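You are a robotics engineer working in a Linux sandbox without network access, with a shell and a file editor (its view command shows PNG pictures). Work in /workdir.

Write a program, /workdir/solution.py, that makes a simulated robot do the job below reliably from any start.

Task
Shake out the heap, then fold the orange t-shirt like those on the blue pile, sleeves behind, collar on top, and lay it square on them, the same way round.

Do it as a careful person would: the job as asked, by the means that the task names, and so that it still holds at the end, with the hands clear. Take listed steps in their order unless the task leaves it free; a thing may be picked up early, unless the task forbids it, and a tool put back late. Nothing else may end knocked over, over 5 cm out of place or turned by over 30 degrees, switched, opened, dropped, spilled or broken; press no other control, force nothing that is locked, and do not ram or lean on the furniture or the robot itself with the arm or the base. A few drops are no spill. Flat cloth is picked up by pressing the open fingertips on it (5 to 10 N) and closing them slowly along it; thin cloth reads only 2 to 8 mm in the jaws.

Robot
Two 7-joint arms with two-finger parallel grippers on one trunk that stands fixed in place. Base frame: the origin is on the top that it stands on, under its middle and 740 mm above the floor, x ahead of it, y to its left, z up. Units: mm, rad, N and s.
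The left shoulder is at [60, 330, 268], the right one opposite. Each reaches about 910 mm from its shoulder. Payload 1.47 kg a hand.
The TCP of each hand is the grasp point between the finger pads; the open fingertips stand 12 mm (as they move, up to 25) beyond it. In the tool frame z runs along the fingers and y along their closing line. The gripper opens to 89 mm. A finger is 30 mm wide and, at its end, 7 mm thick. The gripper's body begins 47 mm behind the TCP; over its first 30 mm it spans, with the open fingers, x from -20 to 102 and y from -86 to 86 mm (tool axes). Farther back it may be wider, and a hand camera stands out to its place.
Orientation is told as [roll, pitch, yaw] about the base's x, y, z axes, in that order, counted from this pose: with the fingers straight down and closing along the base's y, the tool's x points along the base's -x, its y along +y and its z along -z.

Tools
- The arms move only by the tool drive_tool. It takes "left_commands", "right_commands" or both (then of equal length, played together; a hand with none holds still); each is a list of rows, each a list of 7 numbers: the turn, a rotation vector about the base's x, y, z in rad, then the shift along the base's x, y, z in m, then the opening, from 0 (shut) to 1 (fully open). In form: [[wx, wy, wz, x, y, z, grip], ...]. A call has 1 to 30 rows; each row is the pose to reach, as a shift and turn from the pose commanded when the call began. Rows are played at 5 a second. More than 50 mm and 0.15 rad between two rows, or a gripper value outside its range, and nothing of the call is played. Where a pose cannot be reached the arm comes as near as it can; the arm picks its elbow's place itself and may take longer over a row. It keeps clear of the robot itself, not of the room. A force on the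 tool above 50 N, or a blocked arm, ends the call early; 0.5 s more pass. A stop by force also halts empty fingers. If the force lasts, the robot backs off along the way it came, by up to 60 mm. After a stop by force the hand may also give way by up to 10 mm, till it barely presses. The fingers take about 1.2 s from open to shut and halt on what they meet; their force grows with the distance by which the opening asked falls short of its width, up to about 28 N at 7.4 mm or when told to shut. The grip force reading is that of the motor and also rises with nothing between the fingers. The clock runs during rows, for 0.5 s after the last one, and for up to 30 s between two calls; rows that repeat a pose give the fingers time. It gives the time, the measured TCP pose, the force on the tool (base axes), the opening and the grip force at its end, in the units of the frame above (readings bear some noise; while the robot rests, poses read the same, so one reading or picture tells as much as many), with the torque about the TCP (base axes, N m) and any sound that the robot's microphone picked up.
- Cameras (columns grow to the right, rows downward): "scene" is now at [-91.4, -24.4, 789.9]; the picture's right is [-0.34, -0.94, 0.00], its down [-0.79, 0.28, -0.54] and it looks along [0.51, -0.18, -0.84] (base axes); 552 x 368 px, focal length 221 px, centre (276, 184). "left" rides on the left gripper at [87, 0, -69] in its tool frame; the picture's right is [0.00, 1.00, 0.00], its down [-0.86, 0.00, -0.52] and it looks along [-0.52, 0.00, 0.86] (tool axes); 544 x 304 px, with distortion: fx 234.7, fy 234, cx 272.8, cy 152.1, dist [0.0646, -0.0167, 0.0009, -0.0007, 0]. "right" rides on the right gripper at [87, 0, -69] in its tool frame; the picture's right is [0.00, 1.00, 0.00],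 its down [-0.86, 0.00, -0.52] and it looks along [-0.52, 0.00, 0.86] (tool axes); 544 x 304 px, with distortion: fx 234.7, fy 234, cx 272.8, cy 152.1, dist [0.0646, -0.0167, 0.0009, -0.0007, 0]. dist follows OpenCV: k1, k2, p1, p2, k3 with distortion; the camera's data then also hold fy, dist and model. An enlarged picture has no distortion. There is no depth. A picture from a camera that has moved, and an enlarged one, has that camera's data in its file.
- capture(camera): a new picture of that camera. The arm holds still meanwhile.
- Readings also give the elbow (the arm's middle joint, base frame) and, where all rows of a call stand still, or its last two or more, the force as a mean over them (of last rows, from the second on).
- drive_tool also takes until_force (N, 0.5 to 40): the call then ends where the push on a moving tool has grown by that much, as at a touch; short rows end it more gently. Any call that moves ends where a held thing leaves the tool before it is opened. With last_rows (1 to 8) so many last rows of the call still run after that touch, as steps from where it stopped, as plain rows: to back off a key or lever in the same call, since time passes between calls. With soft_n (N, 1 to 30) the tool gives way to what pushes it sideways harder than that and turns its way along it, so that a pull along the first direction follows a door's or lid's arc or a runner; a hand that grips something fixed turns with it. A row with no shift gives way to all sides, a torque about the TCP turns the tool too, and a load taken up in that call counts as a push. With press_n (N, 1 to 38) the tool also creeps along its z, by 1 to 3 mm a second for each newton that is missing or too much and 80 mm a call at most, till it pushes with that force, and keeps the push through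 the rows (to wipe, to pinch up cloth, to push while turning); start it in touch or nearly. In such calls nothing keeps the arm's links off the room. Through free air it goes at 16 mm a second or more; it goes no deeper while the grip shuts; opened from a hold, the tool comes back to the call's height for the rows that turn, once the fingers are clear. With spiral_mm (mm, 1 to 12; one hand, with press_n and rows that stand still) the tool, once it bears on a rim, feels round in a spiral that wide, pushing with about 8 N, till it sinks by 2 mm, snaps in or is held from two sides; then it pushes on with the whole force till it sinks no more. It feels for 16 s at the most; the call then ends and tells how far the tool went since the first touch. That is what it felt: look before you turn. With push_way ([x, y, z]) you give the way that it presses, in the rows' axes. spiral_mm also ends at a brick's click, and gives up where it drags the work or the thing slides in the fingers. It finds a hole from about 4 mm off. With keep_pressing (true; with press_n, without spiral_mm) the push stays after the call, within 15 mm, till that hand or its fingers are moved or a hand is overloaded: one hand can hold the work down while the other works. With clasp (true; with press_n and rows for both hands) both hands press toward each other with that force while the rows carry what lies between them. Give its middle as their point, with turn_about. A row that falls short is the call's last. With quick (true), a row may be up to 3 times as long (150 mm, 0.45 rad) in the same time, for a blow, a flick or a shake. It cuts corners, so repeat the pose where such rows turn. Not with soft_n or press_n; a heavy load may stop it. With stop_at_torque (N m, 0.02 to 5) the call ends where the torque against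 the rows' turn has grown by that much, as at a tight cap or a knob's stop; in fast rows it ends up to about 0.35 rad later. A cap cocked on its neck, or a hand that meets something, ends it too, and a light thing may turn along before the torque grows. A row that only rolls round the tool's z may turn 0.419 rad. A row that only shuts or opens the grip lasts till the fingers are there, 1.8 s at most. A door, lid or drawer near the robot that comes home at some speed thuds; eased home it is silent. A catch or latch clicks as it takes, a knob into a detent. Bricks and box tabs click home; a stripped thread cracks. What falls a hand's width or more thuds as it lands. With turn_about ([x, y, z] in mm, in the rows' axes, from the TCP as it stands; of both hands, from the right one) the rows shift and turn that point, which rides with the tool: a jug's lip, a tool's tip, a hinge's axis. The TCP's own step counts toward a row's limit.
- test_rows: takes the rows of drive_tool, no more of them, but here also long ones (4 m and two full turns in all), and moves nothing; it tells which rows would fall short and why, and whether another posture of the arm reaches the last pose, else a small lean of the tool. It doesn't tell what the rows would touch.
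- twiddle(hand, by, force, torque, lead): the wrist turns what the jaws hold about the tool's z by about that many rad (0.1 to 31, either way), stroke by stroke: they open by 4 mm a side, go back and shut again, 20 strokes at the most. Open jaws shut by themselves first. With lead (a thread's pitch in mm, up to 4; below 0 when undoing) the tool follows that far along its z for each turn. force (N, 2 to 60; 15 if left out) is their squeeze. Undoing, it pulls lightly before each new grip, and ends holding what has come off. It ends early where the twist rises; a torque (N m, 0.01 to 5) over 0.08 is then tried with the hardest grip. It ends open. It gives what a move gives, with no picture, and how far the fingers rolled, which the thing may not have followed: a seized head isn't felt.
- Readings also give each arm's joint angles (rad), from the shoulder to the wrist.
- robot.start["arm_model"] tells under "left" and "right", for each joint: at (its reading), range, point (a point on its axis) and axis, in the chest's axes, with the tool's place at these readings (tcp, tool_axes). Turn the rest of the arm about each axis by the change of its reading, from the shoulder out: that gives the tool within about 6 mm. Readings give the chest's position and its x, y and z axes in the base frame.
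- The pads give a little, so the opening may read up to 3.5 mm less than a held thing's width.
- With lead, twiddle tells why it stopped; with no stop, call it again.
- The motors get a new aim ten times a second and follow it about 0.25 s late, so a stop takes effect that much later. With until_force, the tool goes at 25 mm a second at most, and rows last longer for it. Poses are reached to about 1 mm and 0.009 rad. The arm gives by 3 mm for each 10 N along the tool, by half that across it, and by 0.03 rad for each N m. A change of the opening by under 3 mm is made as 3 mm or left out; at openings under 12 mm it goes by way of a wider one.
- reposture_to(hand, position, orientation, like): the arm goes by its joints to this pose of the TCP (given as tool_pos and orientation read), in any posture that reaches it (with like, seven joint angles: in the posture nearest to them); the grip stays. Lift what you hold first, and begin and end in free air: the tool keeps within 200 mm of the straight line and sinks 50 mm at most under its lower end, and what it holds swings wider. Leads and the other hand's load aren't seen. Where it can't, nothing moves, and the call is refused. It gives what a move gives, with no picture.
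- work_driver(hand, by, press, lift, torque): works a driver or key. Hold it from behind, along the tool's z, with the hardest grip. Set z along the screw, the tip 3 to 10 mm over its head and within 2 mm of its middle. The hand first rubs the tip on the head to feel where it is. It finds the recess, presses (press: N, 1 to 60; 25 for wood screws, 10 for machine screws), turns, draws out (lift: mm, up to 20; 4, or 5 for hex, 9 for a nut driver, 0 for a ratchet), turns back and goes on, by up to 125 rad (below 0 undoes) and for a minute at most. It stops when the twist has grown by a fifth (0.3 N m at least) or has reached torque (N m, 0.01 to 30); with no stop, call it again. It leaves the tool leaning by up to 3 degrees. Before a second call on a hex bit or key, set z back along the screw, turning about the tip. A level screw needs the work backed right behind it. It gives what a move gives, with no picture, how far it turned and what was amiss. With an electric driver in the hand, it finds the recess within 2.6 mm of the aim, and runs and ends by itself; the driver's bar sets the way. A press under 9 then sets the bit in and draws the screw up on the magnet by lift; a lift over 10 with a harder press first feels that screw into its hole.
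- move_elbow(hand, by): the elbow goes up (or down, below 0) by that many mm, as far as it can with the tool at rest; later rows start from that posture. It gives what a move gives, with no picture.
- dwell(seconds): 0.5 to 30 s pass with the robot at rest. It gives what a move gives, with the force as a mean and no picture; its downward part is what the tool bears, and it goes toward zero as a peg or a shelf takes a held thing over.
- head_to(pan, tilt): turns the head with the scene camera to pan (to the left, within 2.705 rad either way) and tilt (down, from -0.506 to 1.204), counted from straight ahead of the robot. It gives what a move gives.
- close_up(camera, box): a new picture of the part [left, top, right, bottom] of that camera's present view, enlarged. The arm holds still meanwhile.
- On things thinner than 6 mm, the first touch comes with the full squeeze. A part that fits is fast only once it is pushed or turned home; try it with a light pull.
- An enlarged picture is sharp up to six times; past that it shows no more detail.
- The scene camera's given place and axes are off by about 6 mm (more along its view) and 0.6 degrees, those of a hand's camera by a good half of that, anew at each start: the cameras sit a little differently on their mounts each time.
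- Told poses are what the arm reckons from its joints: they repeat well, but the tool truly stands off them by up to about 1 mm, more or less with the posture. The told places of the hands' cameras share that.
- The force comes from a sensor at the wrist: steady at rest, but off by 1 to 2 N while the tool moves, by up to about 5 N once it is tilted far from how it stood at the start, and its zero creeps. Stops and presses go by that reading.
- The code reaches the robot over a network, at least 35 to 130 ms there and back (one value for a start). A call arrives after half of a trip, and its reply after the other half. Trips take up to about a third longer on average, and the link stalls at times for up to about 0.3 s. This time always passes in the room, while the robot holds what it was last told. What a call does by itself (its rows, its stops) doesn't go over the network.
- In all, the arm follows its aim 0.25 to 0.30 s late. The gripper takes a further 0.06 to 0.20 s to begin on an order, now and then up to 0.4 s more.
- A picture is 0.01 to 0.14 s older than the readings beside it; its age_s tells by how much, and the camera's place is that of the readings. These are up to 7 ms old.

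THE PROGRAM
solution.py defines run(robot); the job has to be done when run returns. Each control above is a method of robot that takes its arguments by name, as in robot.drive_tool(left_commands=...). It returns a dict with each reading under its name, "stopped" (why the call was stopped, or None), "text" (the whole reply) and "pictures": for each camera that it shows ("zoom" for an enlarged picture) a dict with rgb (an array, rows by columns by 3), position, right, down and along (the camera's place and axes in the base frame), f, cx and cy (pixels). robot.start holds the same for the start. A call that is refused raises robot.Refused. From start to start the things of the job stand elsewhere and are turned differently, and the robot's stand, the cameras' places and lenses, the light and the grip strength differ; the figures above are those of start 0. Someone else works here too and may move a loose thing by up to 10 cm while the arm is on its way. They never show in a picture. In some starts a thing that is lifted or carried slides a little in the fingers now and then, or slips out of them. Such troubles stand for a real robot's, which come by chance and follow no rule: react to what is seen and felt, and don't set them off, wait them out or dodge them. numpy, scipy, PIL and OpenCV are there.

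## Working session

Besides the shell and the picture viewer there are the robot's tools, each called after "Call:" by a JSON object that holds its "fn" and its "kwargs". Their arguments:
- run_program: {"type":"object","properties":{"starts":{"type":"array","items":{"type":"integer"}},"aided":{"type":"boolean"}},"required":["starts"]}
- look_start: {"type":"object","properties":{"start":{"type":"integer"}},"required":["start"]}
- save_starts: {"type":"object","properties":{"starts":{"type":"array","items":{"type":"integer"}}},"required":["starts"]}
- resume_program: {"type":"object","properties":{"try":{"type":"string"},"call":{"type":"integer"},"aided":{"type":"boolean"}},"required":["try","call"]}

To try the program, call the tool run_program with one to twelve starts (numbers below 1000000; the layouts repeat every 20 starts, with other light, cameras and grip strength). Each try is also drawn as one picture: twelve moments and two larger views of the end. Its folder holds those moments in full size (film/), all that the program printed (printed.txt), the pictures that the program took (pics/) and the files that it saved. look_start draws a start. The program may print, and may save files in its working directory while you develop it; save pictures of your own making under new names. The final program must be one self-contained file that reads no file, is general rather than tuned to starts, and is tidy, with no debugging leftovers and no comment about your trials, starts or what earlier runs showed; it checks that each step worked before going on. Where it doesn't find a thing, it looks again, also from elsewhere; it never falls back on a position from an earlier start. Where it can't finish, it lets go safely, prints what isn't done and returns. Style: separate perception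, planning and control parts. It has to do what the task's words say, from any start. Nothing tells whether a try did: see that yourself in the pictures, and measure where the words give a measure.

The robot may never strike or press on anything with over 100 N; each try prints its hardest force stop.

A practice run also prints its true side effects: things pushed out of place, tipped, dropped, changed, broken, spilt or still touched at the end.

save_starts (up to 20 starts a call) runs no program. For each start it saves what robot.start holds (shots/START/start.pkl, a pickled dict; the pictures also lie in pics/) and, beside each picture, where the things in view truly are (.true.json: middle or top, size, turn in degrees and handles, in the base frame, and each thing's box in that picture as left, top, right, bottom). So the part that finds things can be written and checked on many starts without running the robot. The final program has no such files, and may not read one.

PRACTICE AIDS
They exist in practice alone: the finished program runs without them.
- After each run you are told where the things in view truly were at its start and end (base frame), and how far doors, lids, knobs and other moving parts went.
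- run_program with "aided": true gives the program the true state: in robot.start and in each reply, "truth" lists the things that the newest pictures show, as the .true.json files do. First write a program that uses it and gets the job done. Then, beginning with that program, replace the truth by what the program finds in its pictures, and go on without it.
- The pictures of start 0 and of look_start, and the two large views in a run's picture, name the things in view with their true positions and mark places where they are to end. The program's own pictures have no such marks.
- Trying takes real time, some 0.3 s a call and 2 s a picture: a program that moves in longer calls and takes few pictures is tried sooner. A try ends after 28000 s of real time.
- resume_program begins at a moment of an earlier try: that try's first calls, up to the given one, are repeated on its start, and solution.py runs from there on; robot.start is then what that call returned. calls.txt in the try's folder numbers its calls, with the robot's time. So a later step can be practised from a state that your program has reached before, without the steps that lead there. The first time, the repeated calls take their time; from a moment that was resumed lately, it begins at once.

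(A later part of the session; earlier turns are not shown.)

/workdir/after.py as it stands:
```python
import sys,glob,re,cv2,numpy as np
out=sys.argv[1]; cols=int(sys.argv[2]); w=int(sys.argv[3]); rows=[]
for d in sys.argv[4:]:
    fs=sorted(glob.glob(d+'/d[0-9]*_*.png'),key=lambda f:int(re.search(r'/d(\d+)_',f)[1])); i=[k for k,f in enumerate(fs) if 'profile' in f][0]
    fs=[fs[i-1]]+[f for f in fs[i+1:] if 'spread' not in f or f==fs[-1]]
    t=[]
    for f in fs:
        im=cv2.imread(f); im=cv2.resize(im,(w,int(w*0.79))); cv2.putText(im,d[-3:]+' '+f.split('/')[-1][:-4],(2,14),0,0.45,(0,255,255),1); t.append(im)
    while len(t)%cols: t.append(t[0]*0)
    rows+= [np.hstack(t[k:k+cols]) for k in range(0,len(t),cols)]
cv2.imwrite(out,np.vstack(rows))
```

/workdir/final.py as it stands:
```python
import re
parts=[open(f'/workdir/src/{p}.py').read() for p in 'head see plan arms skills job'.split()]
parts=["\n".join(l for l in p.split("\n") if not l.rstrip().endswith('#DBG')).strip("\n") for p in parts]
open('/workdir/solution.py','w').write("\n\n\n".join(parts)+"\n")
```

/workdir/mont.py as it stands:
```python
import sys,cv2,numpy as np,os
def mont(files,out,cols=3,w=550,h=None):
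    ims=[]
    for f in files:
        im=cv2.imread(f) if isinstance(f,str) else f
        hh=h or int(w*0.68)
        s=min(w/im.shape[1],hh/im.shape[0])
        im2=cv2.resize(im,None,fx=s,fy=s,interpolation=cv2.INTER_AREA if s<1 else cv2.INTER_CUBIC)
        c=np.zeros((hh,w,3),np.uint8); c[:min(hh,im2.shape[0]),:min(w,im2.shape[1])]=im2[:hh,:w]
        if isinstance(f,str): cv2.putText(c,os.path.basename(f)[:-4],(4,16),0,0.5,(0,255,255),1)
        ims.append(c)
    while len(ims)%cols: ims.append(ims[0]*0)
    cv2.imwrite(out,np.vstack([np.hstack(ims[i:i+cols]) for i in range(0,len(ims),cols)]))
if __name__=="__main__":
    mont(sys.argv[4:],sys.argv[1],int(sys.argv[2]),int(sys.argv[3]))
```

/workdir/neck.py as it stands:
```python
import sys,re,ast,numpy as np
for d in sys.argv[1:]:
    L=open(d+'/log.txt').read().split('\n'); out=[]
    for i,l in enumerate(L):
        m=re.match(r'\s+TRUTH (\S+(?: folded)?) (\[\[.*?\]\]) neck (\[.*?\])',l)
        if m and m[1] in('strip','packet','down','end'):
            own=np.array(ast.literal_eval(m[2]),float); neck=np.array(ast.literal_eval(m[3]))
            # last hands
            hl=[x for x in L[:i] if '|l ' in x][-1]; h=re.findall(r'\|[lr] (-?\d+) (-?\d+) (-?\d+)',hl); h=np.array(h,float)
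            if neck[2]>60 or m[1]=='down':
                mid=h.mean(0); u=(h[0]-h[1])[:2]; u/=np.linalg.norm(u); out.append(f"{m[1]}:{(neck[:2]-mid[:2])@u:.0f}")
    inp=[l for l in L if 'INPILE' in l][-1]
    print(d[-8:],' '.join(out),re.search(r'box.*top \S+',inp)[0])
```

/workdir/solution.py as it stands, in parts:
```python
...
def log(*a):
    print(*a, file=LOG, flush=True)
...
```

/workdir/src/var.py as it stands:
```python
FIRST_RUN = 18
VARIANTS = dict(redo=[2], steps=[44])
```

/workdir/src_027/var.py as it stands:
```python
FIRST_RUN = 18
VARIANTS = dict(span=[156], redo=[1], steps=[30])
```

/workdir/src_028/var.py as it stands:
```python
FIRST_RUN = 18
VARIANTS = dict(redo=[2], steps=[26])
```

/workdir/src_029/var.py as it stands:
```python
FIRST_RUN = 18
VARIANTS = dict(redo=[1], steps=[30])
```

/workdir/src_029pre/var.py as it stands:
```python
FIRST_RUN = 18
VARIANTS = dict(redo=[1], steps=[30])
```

Call:
{"fn": "run_program", "kwargs": {"starts": [765,769,771,764,778,773], "aided": true}}

```text
start 765: the program ran to its end; ended at 852 s after 469 calls; force stops 0; side effects: none; picture: runs/030_start765/film.png
truly, at the start (base frame, mm): orange t-shirt middle [398.0, -101.0, 32.0], its own corners (two of the hem, then the upper outer ends) [[319.0, -105.0, 1.0], [391.0, -96.0, 1.0], [447.0, -199.0, 1.0], [343.0, -24.0, 1.0]], the middle of its top edge [482.0, -123.0, 5.0], 20% lying open
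truly, at the end (base frame, mm): orange t-shirt middle [470.0, -56.0, 7.0], its own corners (two of the hem, then the upper outer ends) [[256.0, -209.0, 6.0], [270.0, 113.0, 6.0], [596.0, 137.0, -1.0], [582.0, -268.0, 1.0]], the middle of its top edge [600.0, -93.0, -16.0], 77% lying open; folded blue t-shirt middle [361.0, 370.0, 31.0], turned 75.0 degrees; folded blue t-shirt middle [351.0, 370.0, 10.0], turned 73.0 degrees; yellow dish towel middle [180.0, 691.0, 29.0], its own corners [[67.0, 745.0, 6.0], [165.0, 699.0, 1.0], [259.0, 643.0, 1.0], [150.0, 630.0, 1.0]], 16% lying open
the shirt is on the pile, but test

start 769: the program ran to its end; ended at 760 s after 408 calls; force stops 0; side effects: none; picture: runs/030_start769/film.png
truly, at the start (base frame, mm): orange t-shirt middle [398.0, -101.0, 32.0], its own corners (two of the hem, then the upper outer ends) [[319.0, -105.0, 1.0], [391.0, -96.0, 1.0], [447.0, -199.0, 1.0], [343.0, -24.0, 1.0]], the middle of its top edge [482.0, -123.0, 5.0], 20% lying open; folded blue t-shirt middle [394.0, 207.0, 31.0], turned 90.0 degrees; folded blue t-shirt middle [384.0, 204.0, 10.0], turned 87.0 degrees
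truly, at the end (base frame, mm): orange t-shirt middle [473.0, -154.0, -2.0], its own corners (two of the hem, then the upper outer ends) [[230.0, -281.0, 10.0], [280.0, 33.0, 16.0], [603.0, 25.0, -10.0], [555.0, -401.0, 4.0]], the middle of its top edge [598.0, -177.0, -82.0], 85% lying open; folded blue t-shirt middle [394.0, 207.0, 31.0], turned 90.0 degrees; yellow dish towel middle [181.0, 691.0, 29.0], its own corners [[67.0, 745.0, 6.0], [165.0, 699.0, 1.0], [259.0, 643.0, 1.0], [150.0, 630.0, 1.0]], 16% lying open; folded blue t-shirt middle [384.0, 204.0, 10.0], turned 87.0 degrees
the shirt is on the pile, but test

start 771: the program ran to its end; ended at 696 s after 385 calls; force stops 0; side effects: none; picture: runs/030_start771/film.png
truly, at the start (base frame, mm): orange t-shirt middle [398.0, -101.0, 32.0], its own corners (two of the hem, then the upper outer ends) [[319.0, -105.0, 1.0], [391.0, -96.0, 1.0], [447.0, -199.0, 1.0], [343.0, -24.0, 1.0]], the middle of its top edge [482.0, -123.0, 5.0], 20% lying open; folded blue t-shirt middle [374.0, 275.0, 31.0], turned 101.0 degrees; folded blue t-shirt middle [364.0, 263.0, 10.0], turned 98.0 degrees
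truly, at the end (base frame, mm): orange t-shirt middle [455.0, -92.0, 1.0], its own corners (two of the hem, then the upper outer ends) [[238.0, -258.0, 3.0], [225.0, 56.0, 6.0], [527.0, 117.0, 1.0], [546.0, -303.0, 11.0]], the middle of its top edge [599.0, -82.0, -60.0], 87% lying open; folded blue t-shirt middle [374.0, 275.0, 31.0], turned 101.0 degrees; folded blue t-shirt middle [364.0, 263.0, 10.0], turned 98.0 degrees; yellow dish towel middle [180.0, 691.0, 29.0], its own corners [[67.0, 745.0, 6.0], [165.0, 699.0, 1.0], [259.0, 643.0, 1.0], [150.0, 630.0, 1.0]], 16% lying open
the shirt is on the pile, but test

start 764: the program ran to its end; ended at 650 s after 364 calls; force stops 0; side effects: none; picture: runs/030_start764/film.png
truly, at the start (base frame, mm): orange t-shirt middle [392.0, -119.0, 32.0], its own corners (two of the hem, then the upper outer ends) [[471.0, -115.0, 1.0], [399.0, -124.0, 1.0], [343.0, -21.0, 1.0], [447.0, -196.0, 1.0]], the middle of its top edge [308.0, -97.0, 5.0], 20% lying open
truly, at the end (base frame, mm): orange t-shirt middle [448.0, -29.0, 2.0], its own corners (two of the hem, then the upper outer ends) [[222.0, -187.0, 3.0], [224.0, 124.0, 12.0], [577.0, 99.0, 15.0], [541.0, -226.0, 1.0]], the middle of its top edge [601.0, -24.0, -51.0], 85% lying open; folded blue t-shirt middle [394.0, 373.0, 31.0], turned 120.0 degrees; folded blue t-shirt middle [388.0, 369.0, 10.0], turned 118.0 degrees; yellow dish towel middle [181.0, 691.0, 29.0], its own corners [[67.0, 745.0, 6.0], [165.0, 699.0, 1.0], [259.0, 643.0, 1.0], [150.0, 630.0, 1.0]], 16% lying open
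the shirt is on the pile, but test

start 778: the program ran to its end; ended at 568 s after 321 calls; force stops 0; side effects: none; picture: runs/030_start778/film.png
truly, at the start (base frame, mm): orange t-shirt middle [392.0, -119.0, 32.0], its own corners (two of the hem, then the upper outer ends) [[471.0, -115.0, 1.0], [399.0, -124.0, 1.0], [343.0, -21.0, 1.0], [447.0, -196.0, 1.0]], the middle of its top edge [308.0, -97.0, 5.0], 20% lying open
truly, at the end (base frame, mm): orange t-shirt middle [489.0, -97.0, -10.0], its own corners (two of the hem, then the upper outer ends) [[292.0, 94.0, 2.0], [259.0, -224.0, 11.0], [587.0, -351.0, 3.0], [588.0, 122.0, -58.0]], the middle of its top edge [583.0, -126.0, -109.0], 78% lying open; folded blue t-shirt middle [395.0, 329.0, 31.0], turned 60.0 degrees; folded blue t-shirt middle [387.0, 326.0, 10.0], turned 58.0 degrees; yellow dish towel middle [181.0, 691.0, 29.0], its own corners [[67.0, 745.0, 6.0], [165.0, 699.0, 1.0], [259.0, 643.0, 1.0], [150.0, 630.0, 1.0]], 16% lying open
the shirt is on the pile, but test

start 773: the program ran to its end; ended at 575 s after 330 calls; force stops 0; side effects: none; picture: runs/030_start773/film.png
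truly, at the start (base frame, mm): orange t-shirt middle [392.0, -119.0, 32.0], its own corners (two of the hem, then the upper outer ends) [[471.0, -115.0, 1.0], [399.0, -124.0, 1.0], [343.0, -21.0, 1.0], [447.0, -196.0, 1.0]], the middle of its top edge [308.0, -97.0, 5.0], 20% lying open; folded blue t-shirt middle [346.0, 220.0, 31.0], turned 112.0 degrees; folded blue t-shirt middle [338.0, 212.0, 10.0], turned 110.0 degrees
truly, at the end (base frame, mm): orange t-shirt middle [454.0, -152.0, 1.0], its own corners (two of the hem, then the upper outer ends) [[230.0, -312.0, 5.0], [234.0, 10.0, 4.0], [543.0, 65.0, 13.0], [539.0, -358.0, 1.0]], the middle of its top edge [598.0, -156.0, -60.0], 89% lying open; folded blue t-shirt middle [346.0, 220.0, 31.0], turned 112.0 degrees; folded blue t-shirt middle [338.0, 212.0, 10.0], turned 110.0 degrees; yellow dish towel middle [181.0, 691.0, 29.0], its own corners [[67.0, 745.0, 6.0], [165.0, 699.0, 1.0], [259.0, 643.0, 1.0], [150.0, 630.0, 1.0]], 16% lying open
the shirt is on the pile, but test
a hand holds no cloth
```

```bash
cd /workdir; grep -n "redo\|steps" src/job.py | grep DBG; sh sm.sh 030 "SHOW (tips|hem|side|shoulders|strip|packet)|TROUBLE|FAULTS|RIDGE|CREASE" 90; cat sheet.py
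```

```text
71:            if P["redo"] == 2 and self.tries: self.step = None; return  #DBG
194:        if P["redo"] == 2 and self.tries == 1: faults = faults + ["test"]  #DBG
== runs/030_start764
 RIDGE 13; FAULTS beyond [[12.0, -2.0], [-5.0, -1.0]] size [ 6. -3.] fill 0.87 turn 0.03; CREASE 4; TROUBLE the shirt is on the pile, but test;
  INPILE own [[-55, -48, 52], [-60, 41, 55], [-12, -56, 64], [-25, 55, 54]] box [[127, -79], [117, 77], [-97, 93], [-88, -86]] neck [-100, 12, 43] top 73.0 pile seen [3, -1, 0]
== runs/030_start765
 RIDGE 34; RIDGE 22; FAULTS beyond [[4.0, -6.0], [-13.0, -1.0]] size [-9. -7.] fill 0.89 turn 0.04; CREASE 4; TROUBLE the shirt is on the pile, but test;
  INPILE own [[-76, -28, 60], [-67, 39, 58], [11, -49, 60], [3, 54, 52]] box [[114, 84], [-91, 73], [-74, -93], [113, -86]] neck [-86, -5, 49] top 73.0 pile seen [2, -2, 0]
== runs/030_start769
 RIDGE 19; FAULTS beyond [[7.0, 7.0], [1.0, -3.0]] size [8. 4.] fill 0.88 turn -0.02; CREASE 4; TROUBLE the shirt is on the pile, but test;
  INPILE own [[-77, -31, 53], [-62, 46, 52], [-34, -31, 61], [-32, 43, 52]] box [[113, 81], [-94, 104], [-99, -93], [103, -89]] neck [-107, 5, 43] top 74.0 pile seen [2, -1, 0]
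== runs/030_start771
 RIDGE 21; RIDGE 16; FAULTS beyond [[8.0, -6.0], [-18.0, -9.0]] size [-11. -15.] fill 0.89 turn -0.01; CREASE 32; TROUBLE the shirt is on the pile, but test;
  INPILE own [[-75, -21, 64], [-78, 26, 52], [23, -38, 63], [1, 53, 51]] box [[117, -82], [123, 75], [-67, 93], [-74, -82]] neck [-82, 6, 56] top 78.0 pile seen [1, -2, 0]
== runs/030_start773
 RIDGE 21; FAULTS beyond [[7.0, 15.0], [4.0, 8.0]] size [11. 23.] fill 0.85 turn -0.07; CREASE 36; TROUBLE the shirt is on the pile, but test; TROUBLE a hand holds no cloth;
  INPILE own [[-68, -78, 47], [-64, 40, 53], [-20, -37, 64], [-42, 36, 51]] box [[104, -85], [122, 87], [-89, 112], [-101, -80]] neck [-105, 27, 43] top 80.0 pile seen [2, -2, 0]
== runs/030_start778
 RIDGE 12; RIDGE 13; FAULTS beyond [[16.0, -0.0], [-2.0, 1.0]] size [13. 1.] fill 0.89 turn 0.02; CREASE 0; TROUBLE the shirt is on the pile, but test;
  INPILE own [[-46, -30, 44], [-39, 32, 46], [-31, -43, 59], [-19, 40, 52]] box [[119, 84], [-99, 88], [-90, -98], [114, -93]] neck [-102, 1, 43] top 77.0 pile seen [2, -2, 0]
import sys,glob
from mont import mont
# sheet.py out cols w dirs... [-f regex]
import re
a=sys.argv[1:]; rx=None
if '-f' in a: i=a.index('-f'); rx=a[i+1]; a=a[:i]
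out,cols,w=a[0],int(a[1]),int(a[2]); files=[]
import numpy as np
for d in a[3:]:
    fs=[f for f in sorted(glob.glob(d+'/d[0-9]*.png')) if not rx or re.search(rx,f.split('/')[-1])]
    files+=fs+[np.zeros((10,10,3),np.uint8)]*((-len(fs))%cols)
mont(files,out,cols,w,int(w*0.8))
```

```bash
cd /workdir && for d in runs/030_*; do echo $d $(ls $d/d[0-9]*.png | sed -E 's/.*\/d[0-9]+_//; s/.png//' | grep -v -e spread -e detail | tr '\n' ' '); done; python3 after.py s8.png 8 236 runs/030_start765 runs/030_start769 runs/030_start773 runs/030_start778; python3 sheet.py s9.png 6 310 runs/030_* -f result; grep -n "hold\|TROUBLE" runs/030_start773/log.txt | cut -c1-200 | tail -12
```

```text
runs/030_start764 tips hem shoulders side left_folded side strip half packet stack h_packet h_down h_end result profile tips tips tips hem shoulders side hem shoulders
runs/030_start765 tips hem side hem shoulders side left_folded left_folded side strip half packet stack h_packet h_down h_end result profile tips shoulders shoulders tips tips shoulders hem shoulders hem shoulders
runs/030_start769 tips hem side hem shoulders side left_folded left_folded side strip half packet stack h_packet h_down h_end result profile tips shoulders shoulders side shoulders side hem shoulders
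runs/030_start771 tips hem side hem shoulders side left_folded left_folded side strip half packet stack h_packet h_down h_end result profile tips shoulders shoulders tips hem shoulders
runs/030_start773 tips hem shoulders side left_folded left_folded side strip half packet stack h_packet h_down h_end result profile tips tips hem shoulders hem shoulders
runs/030_start778 tips hem shoulders side left_folded left_folded side strip half packet stack h_packet h_down h_end result profile tips shoulders hem side shoulders
293:  TROUBLE the shirt is on the pile, but test
317:  TROUBLE a hand holds no cloth
```

View /workdir/s8.png

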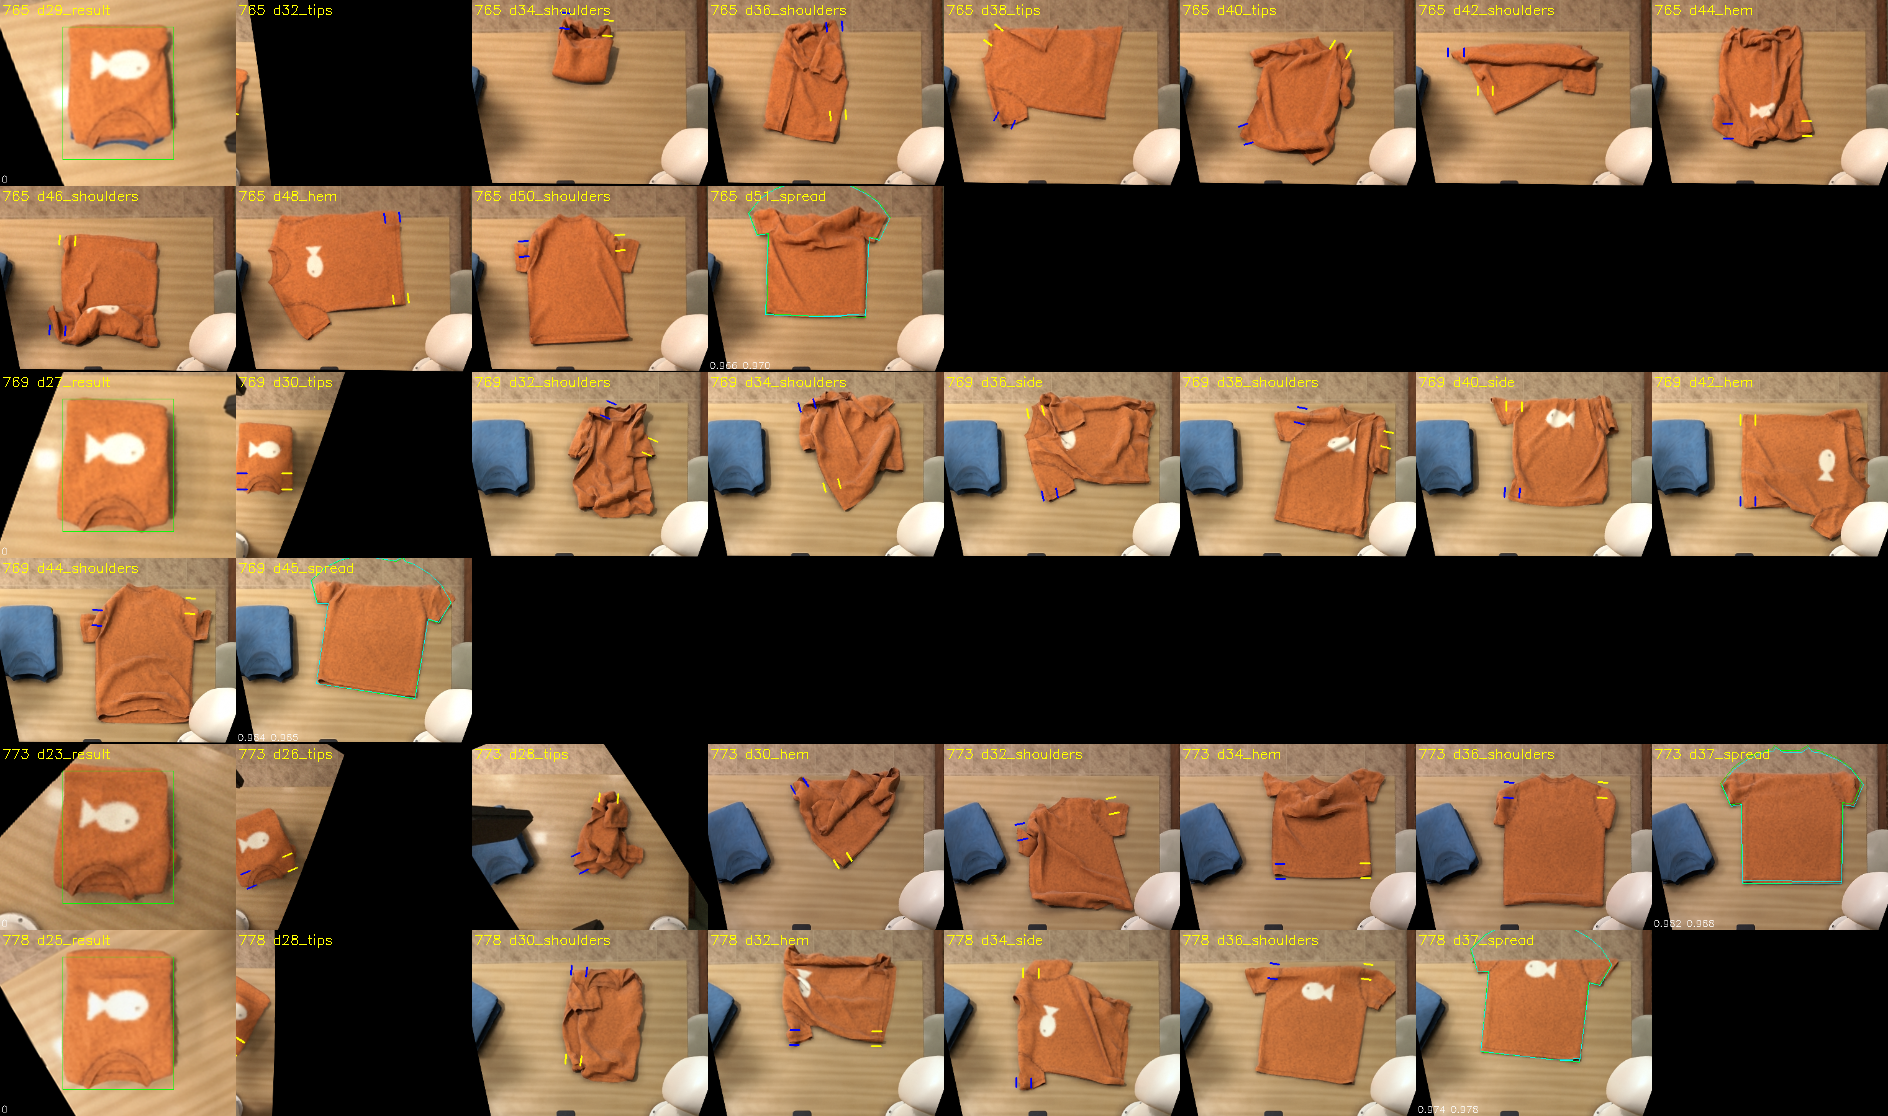

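View /workdir/s9.png

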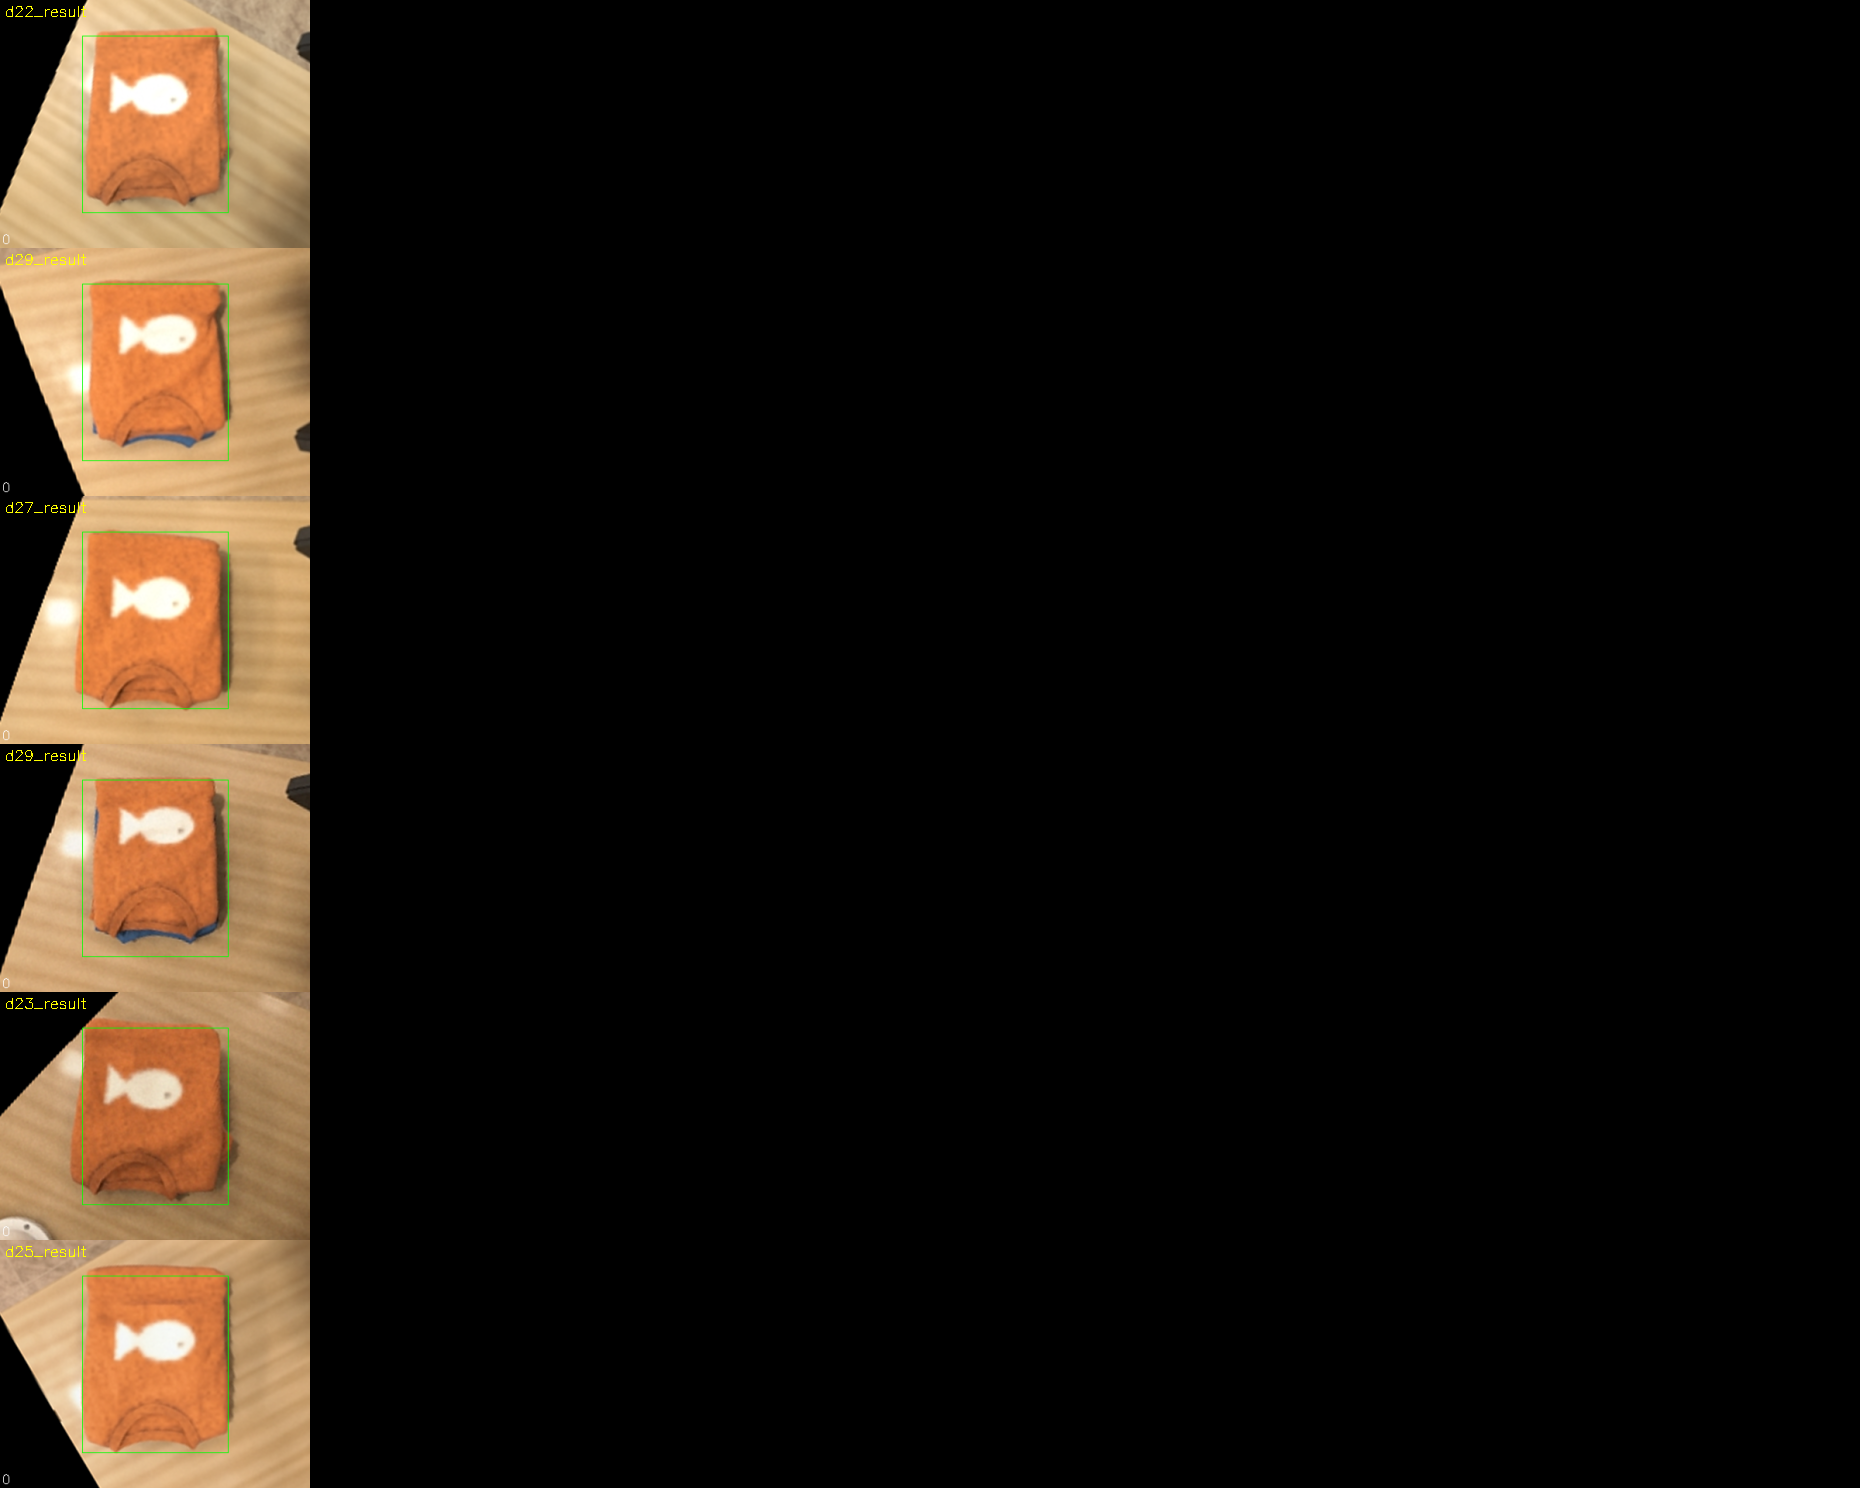

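```bash
cd /workdir && python3 neck.py runs/027_* runs/028_* runs/030_* ; python3 sheet.py s10.png 7 270 runs/030_start773 runs/030_start771 runs/030_start765 runs/030_start778 -f 'strip|packet|h_down|h_end|result|stack'
```

```text
start720 packet:11 down:-11 box [[136, -78], [125, 89], [-79, 91], [-78, -96]] neck [-88, 1, 43] top 71.0
start721 packet:8 down:7 box [[114, 80], [-94, 83], [-88, -86], [119, -80]] neck [-93, 4, 43] top 73.0
start722 packet:10 down:13 box [[114, -90], [120, 82], [-100, 103], [-100, -86]] neck [-107, 12, 43] top 80.0
start724 packet:7 down:-15 box [[129, -79], [127, 84], [-91, 88], [-83, -90]] neck [-94, 0, 43] top 73.0
start725 packet:7 down:4 box [[118, 84], [-90, 88], [-92, -87], [118, -86]] neck [-95, 2, 43] top 77.0
start727 packet:-1 down:-4 box [[111, 81], [-85, 91], [-87, -95], [112, -90]] neck [-94, -5, 43] top 74.0
start729 packet:19 down:28 box [[122, 80], [-109, 83], [-96, -75], [116, -79]] neck [-100, 27, 43] top 74.0
start732 packet:10 down:14 box [[123, 75], [-87, 86], [-91, -81], [115, -88]] neck [-90, 9, 43] top 77.0
start733 packet:-2 down:-8 box [[120, -78], [115, 82], [-102, 84], [-92, -95]] neck [-103, -5, 43] top 74.0
start736 packet:10 down:1 box [[118, -88], [118, 83], [-99, 72], [-85, -98]] neck [-96, 1, 43] top 77.0
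start738 packet:1 down:1 box [[115, 85], [-95, 92], [-88, -93], [122, -76]] neck [-99, -3, 43] top 72.0
start739 packet:11 down:6 box [[125, -86], [121, 83], [-79, 87], [-86, -88]] neck [-87, 8, 43] top 77.0
start740 packet:19 down:-4 box [[128, -79], [120, 83], [-89, 88], [-76, -89]] neck [-89, 8, 43] top 72.0
start743 packet:-0 down:3 box [[120, -82], [112, 79], [-100, 93], [-95, -94]] neck [-106, 3, 43] top 76.0
start746 packet:20 down:17 box [[115, 80], [-97, 104], [-110, -75], [111, -84]] neck [-109, 24, 43] top 76.0
start752 packet:7 down:13 box [[112, 77], [-96, 89], [-104, -78], [105, -85]] neck [-105, 10, 43] top 78.0
start755 packet:13 down:13 box [[112, 84], [-94, 97], [-93, -90], [115, -86]] neck [-103, 8, 43] top 73.0
start757 packet:7 down:-14 box [[124, -80], [121, 82], [-93, 87], [-85, -99]] neck [-96, -1, 43] top 73.0
start764 packet:18 down:0 box [[127, -79], [117, 77], [-97, 93], [-88, -86]] neck [-100, 12, 43] top 73.0
start765 packet:-1 down:-4 box [[114, 84], [-91, 73], [-74, -93], [113, -86]] neck [-86, -5, 49] top 73.0
start769 packet:-0 down:7 box [[113, 81], [-94, 104], [-99, -93], [103, -89]] neck [-107, 5, 43] top 74.0
start771 packet:10 down:7 box [[117, -82], [123, 75], [-67, 93], [-74, -82]] neck [-82, 6, 56] top 78.0
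start773 packet:15 down:21 box [[104, -85], [122, 87], [-89, 112], [-101, -80]] neck [-105, 27, 43] top 80.0
start778 packet:0 down:4 box [[119, 84], [-99, 88], [-90, -98], [114, -93]] neck [-102, 1, 43] top 77.0
```

View /workdir/s10.png

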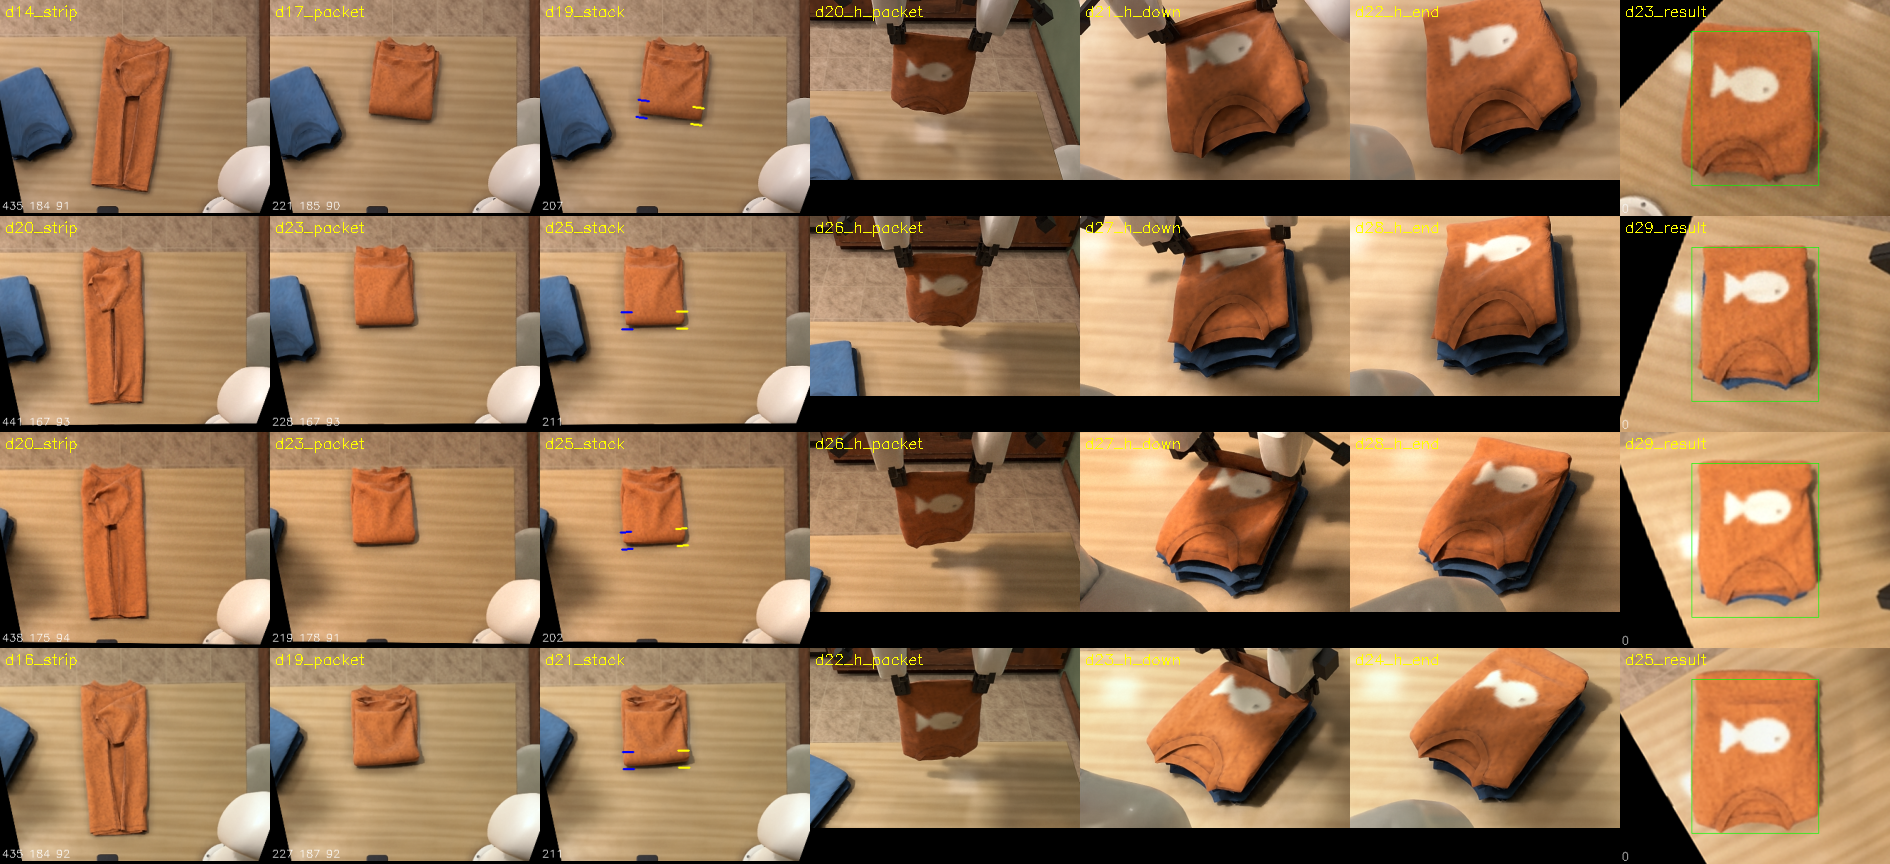

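```bash
cd /workdir && printf 'FIRST_RUN = 18\nVARIANTS = dict(redo=[1], steps=[30])\n' > src/var.py && python3 final.py && cmp solution.py solution_030.py && cp -r src src_030 && grep -c "DBG\|log(\"\|truth" solution.py; diff solution_029.py solution.py
```

```text
0
183c183
<         self.z = view.z
---
>         self.z, self.light = view.z, view.light
190a191,206
>     def has_ridge(self, frame):
>         """Whether a ridge runs over the back of the flat shirt: its slopes look paler than level cloth."""
>         back = painted(frame.place([(150, 105), (375, 95), (375, -95), (150, -105)]))
>         back &= grown(self.mask & self.known, -20)
>         weight = back.astype(np.float32)
>         paleness = (self.light[..., 2] - self.light[..., 0]) / 2 * weight
>         fine, coarse = (cv2.GaussianBlur(paleness, (0, 0), cells)[back] / cv2.GaussianBlur(weight, (0, 0), cells)[back]
>                         for cells in (2, 10))
>         return np.percentile(np.abs(fine - coarse), 98) > 0.058
> 
>     def has_crease(self, frame):
>         """Whether a narrow dark line runs over the folded shirt, away from the seams of its collar."""
>         chest = grown(self.mask, -10) & (frame.local(GRID)[..., 0] > -15)
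>         darker = cv2.morphologyEx(2 * self.light[..., 1], cv2.MORPH_BLACKHAT, disc(8))
>         return area_of(chest & (darker > 0.2)) > 260
> 
421,422c437,439
< def faults_of(outline, shows_print, pile):
<     """What is wrong with the folded shirt that has this outline, if it is to lie square on the pile."""
---
> def faults_of(cloth, turned, pile):
>     """What is wrong with the folded shirt on the pile, from two views with the camera turned half round."""
>     outline = cloth.outline + (turned.middle - cloth.middle) / 2
429c446,447
<     faults = {"its front is not on top": not shows_print,
---
>     faults = {"its front is not on top": not cloth.shows_print(),
>               "it is creased": cloth.has_crease(pile.frame) and turned.has_crease(pile.frame),
993,994c1011
<         first, second = (Cloth(view, self.edges) for view in views)
<         return faults_of(first.outline + (second.middle - first.middle) / 2, first.shows_print(), pile)
---
>         return faults_of(*[Cloth(view, self.edges) for view in views], pile)
1276c1293
<         elif not collar_is_out(cloth, frame, self.far_edge):
---
>         elif not collar_is_out(cloth, frame, self.far_edge) or (self.new_lays < 2 and cloth.has_ridge(frame)):
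```

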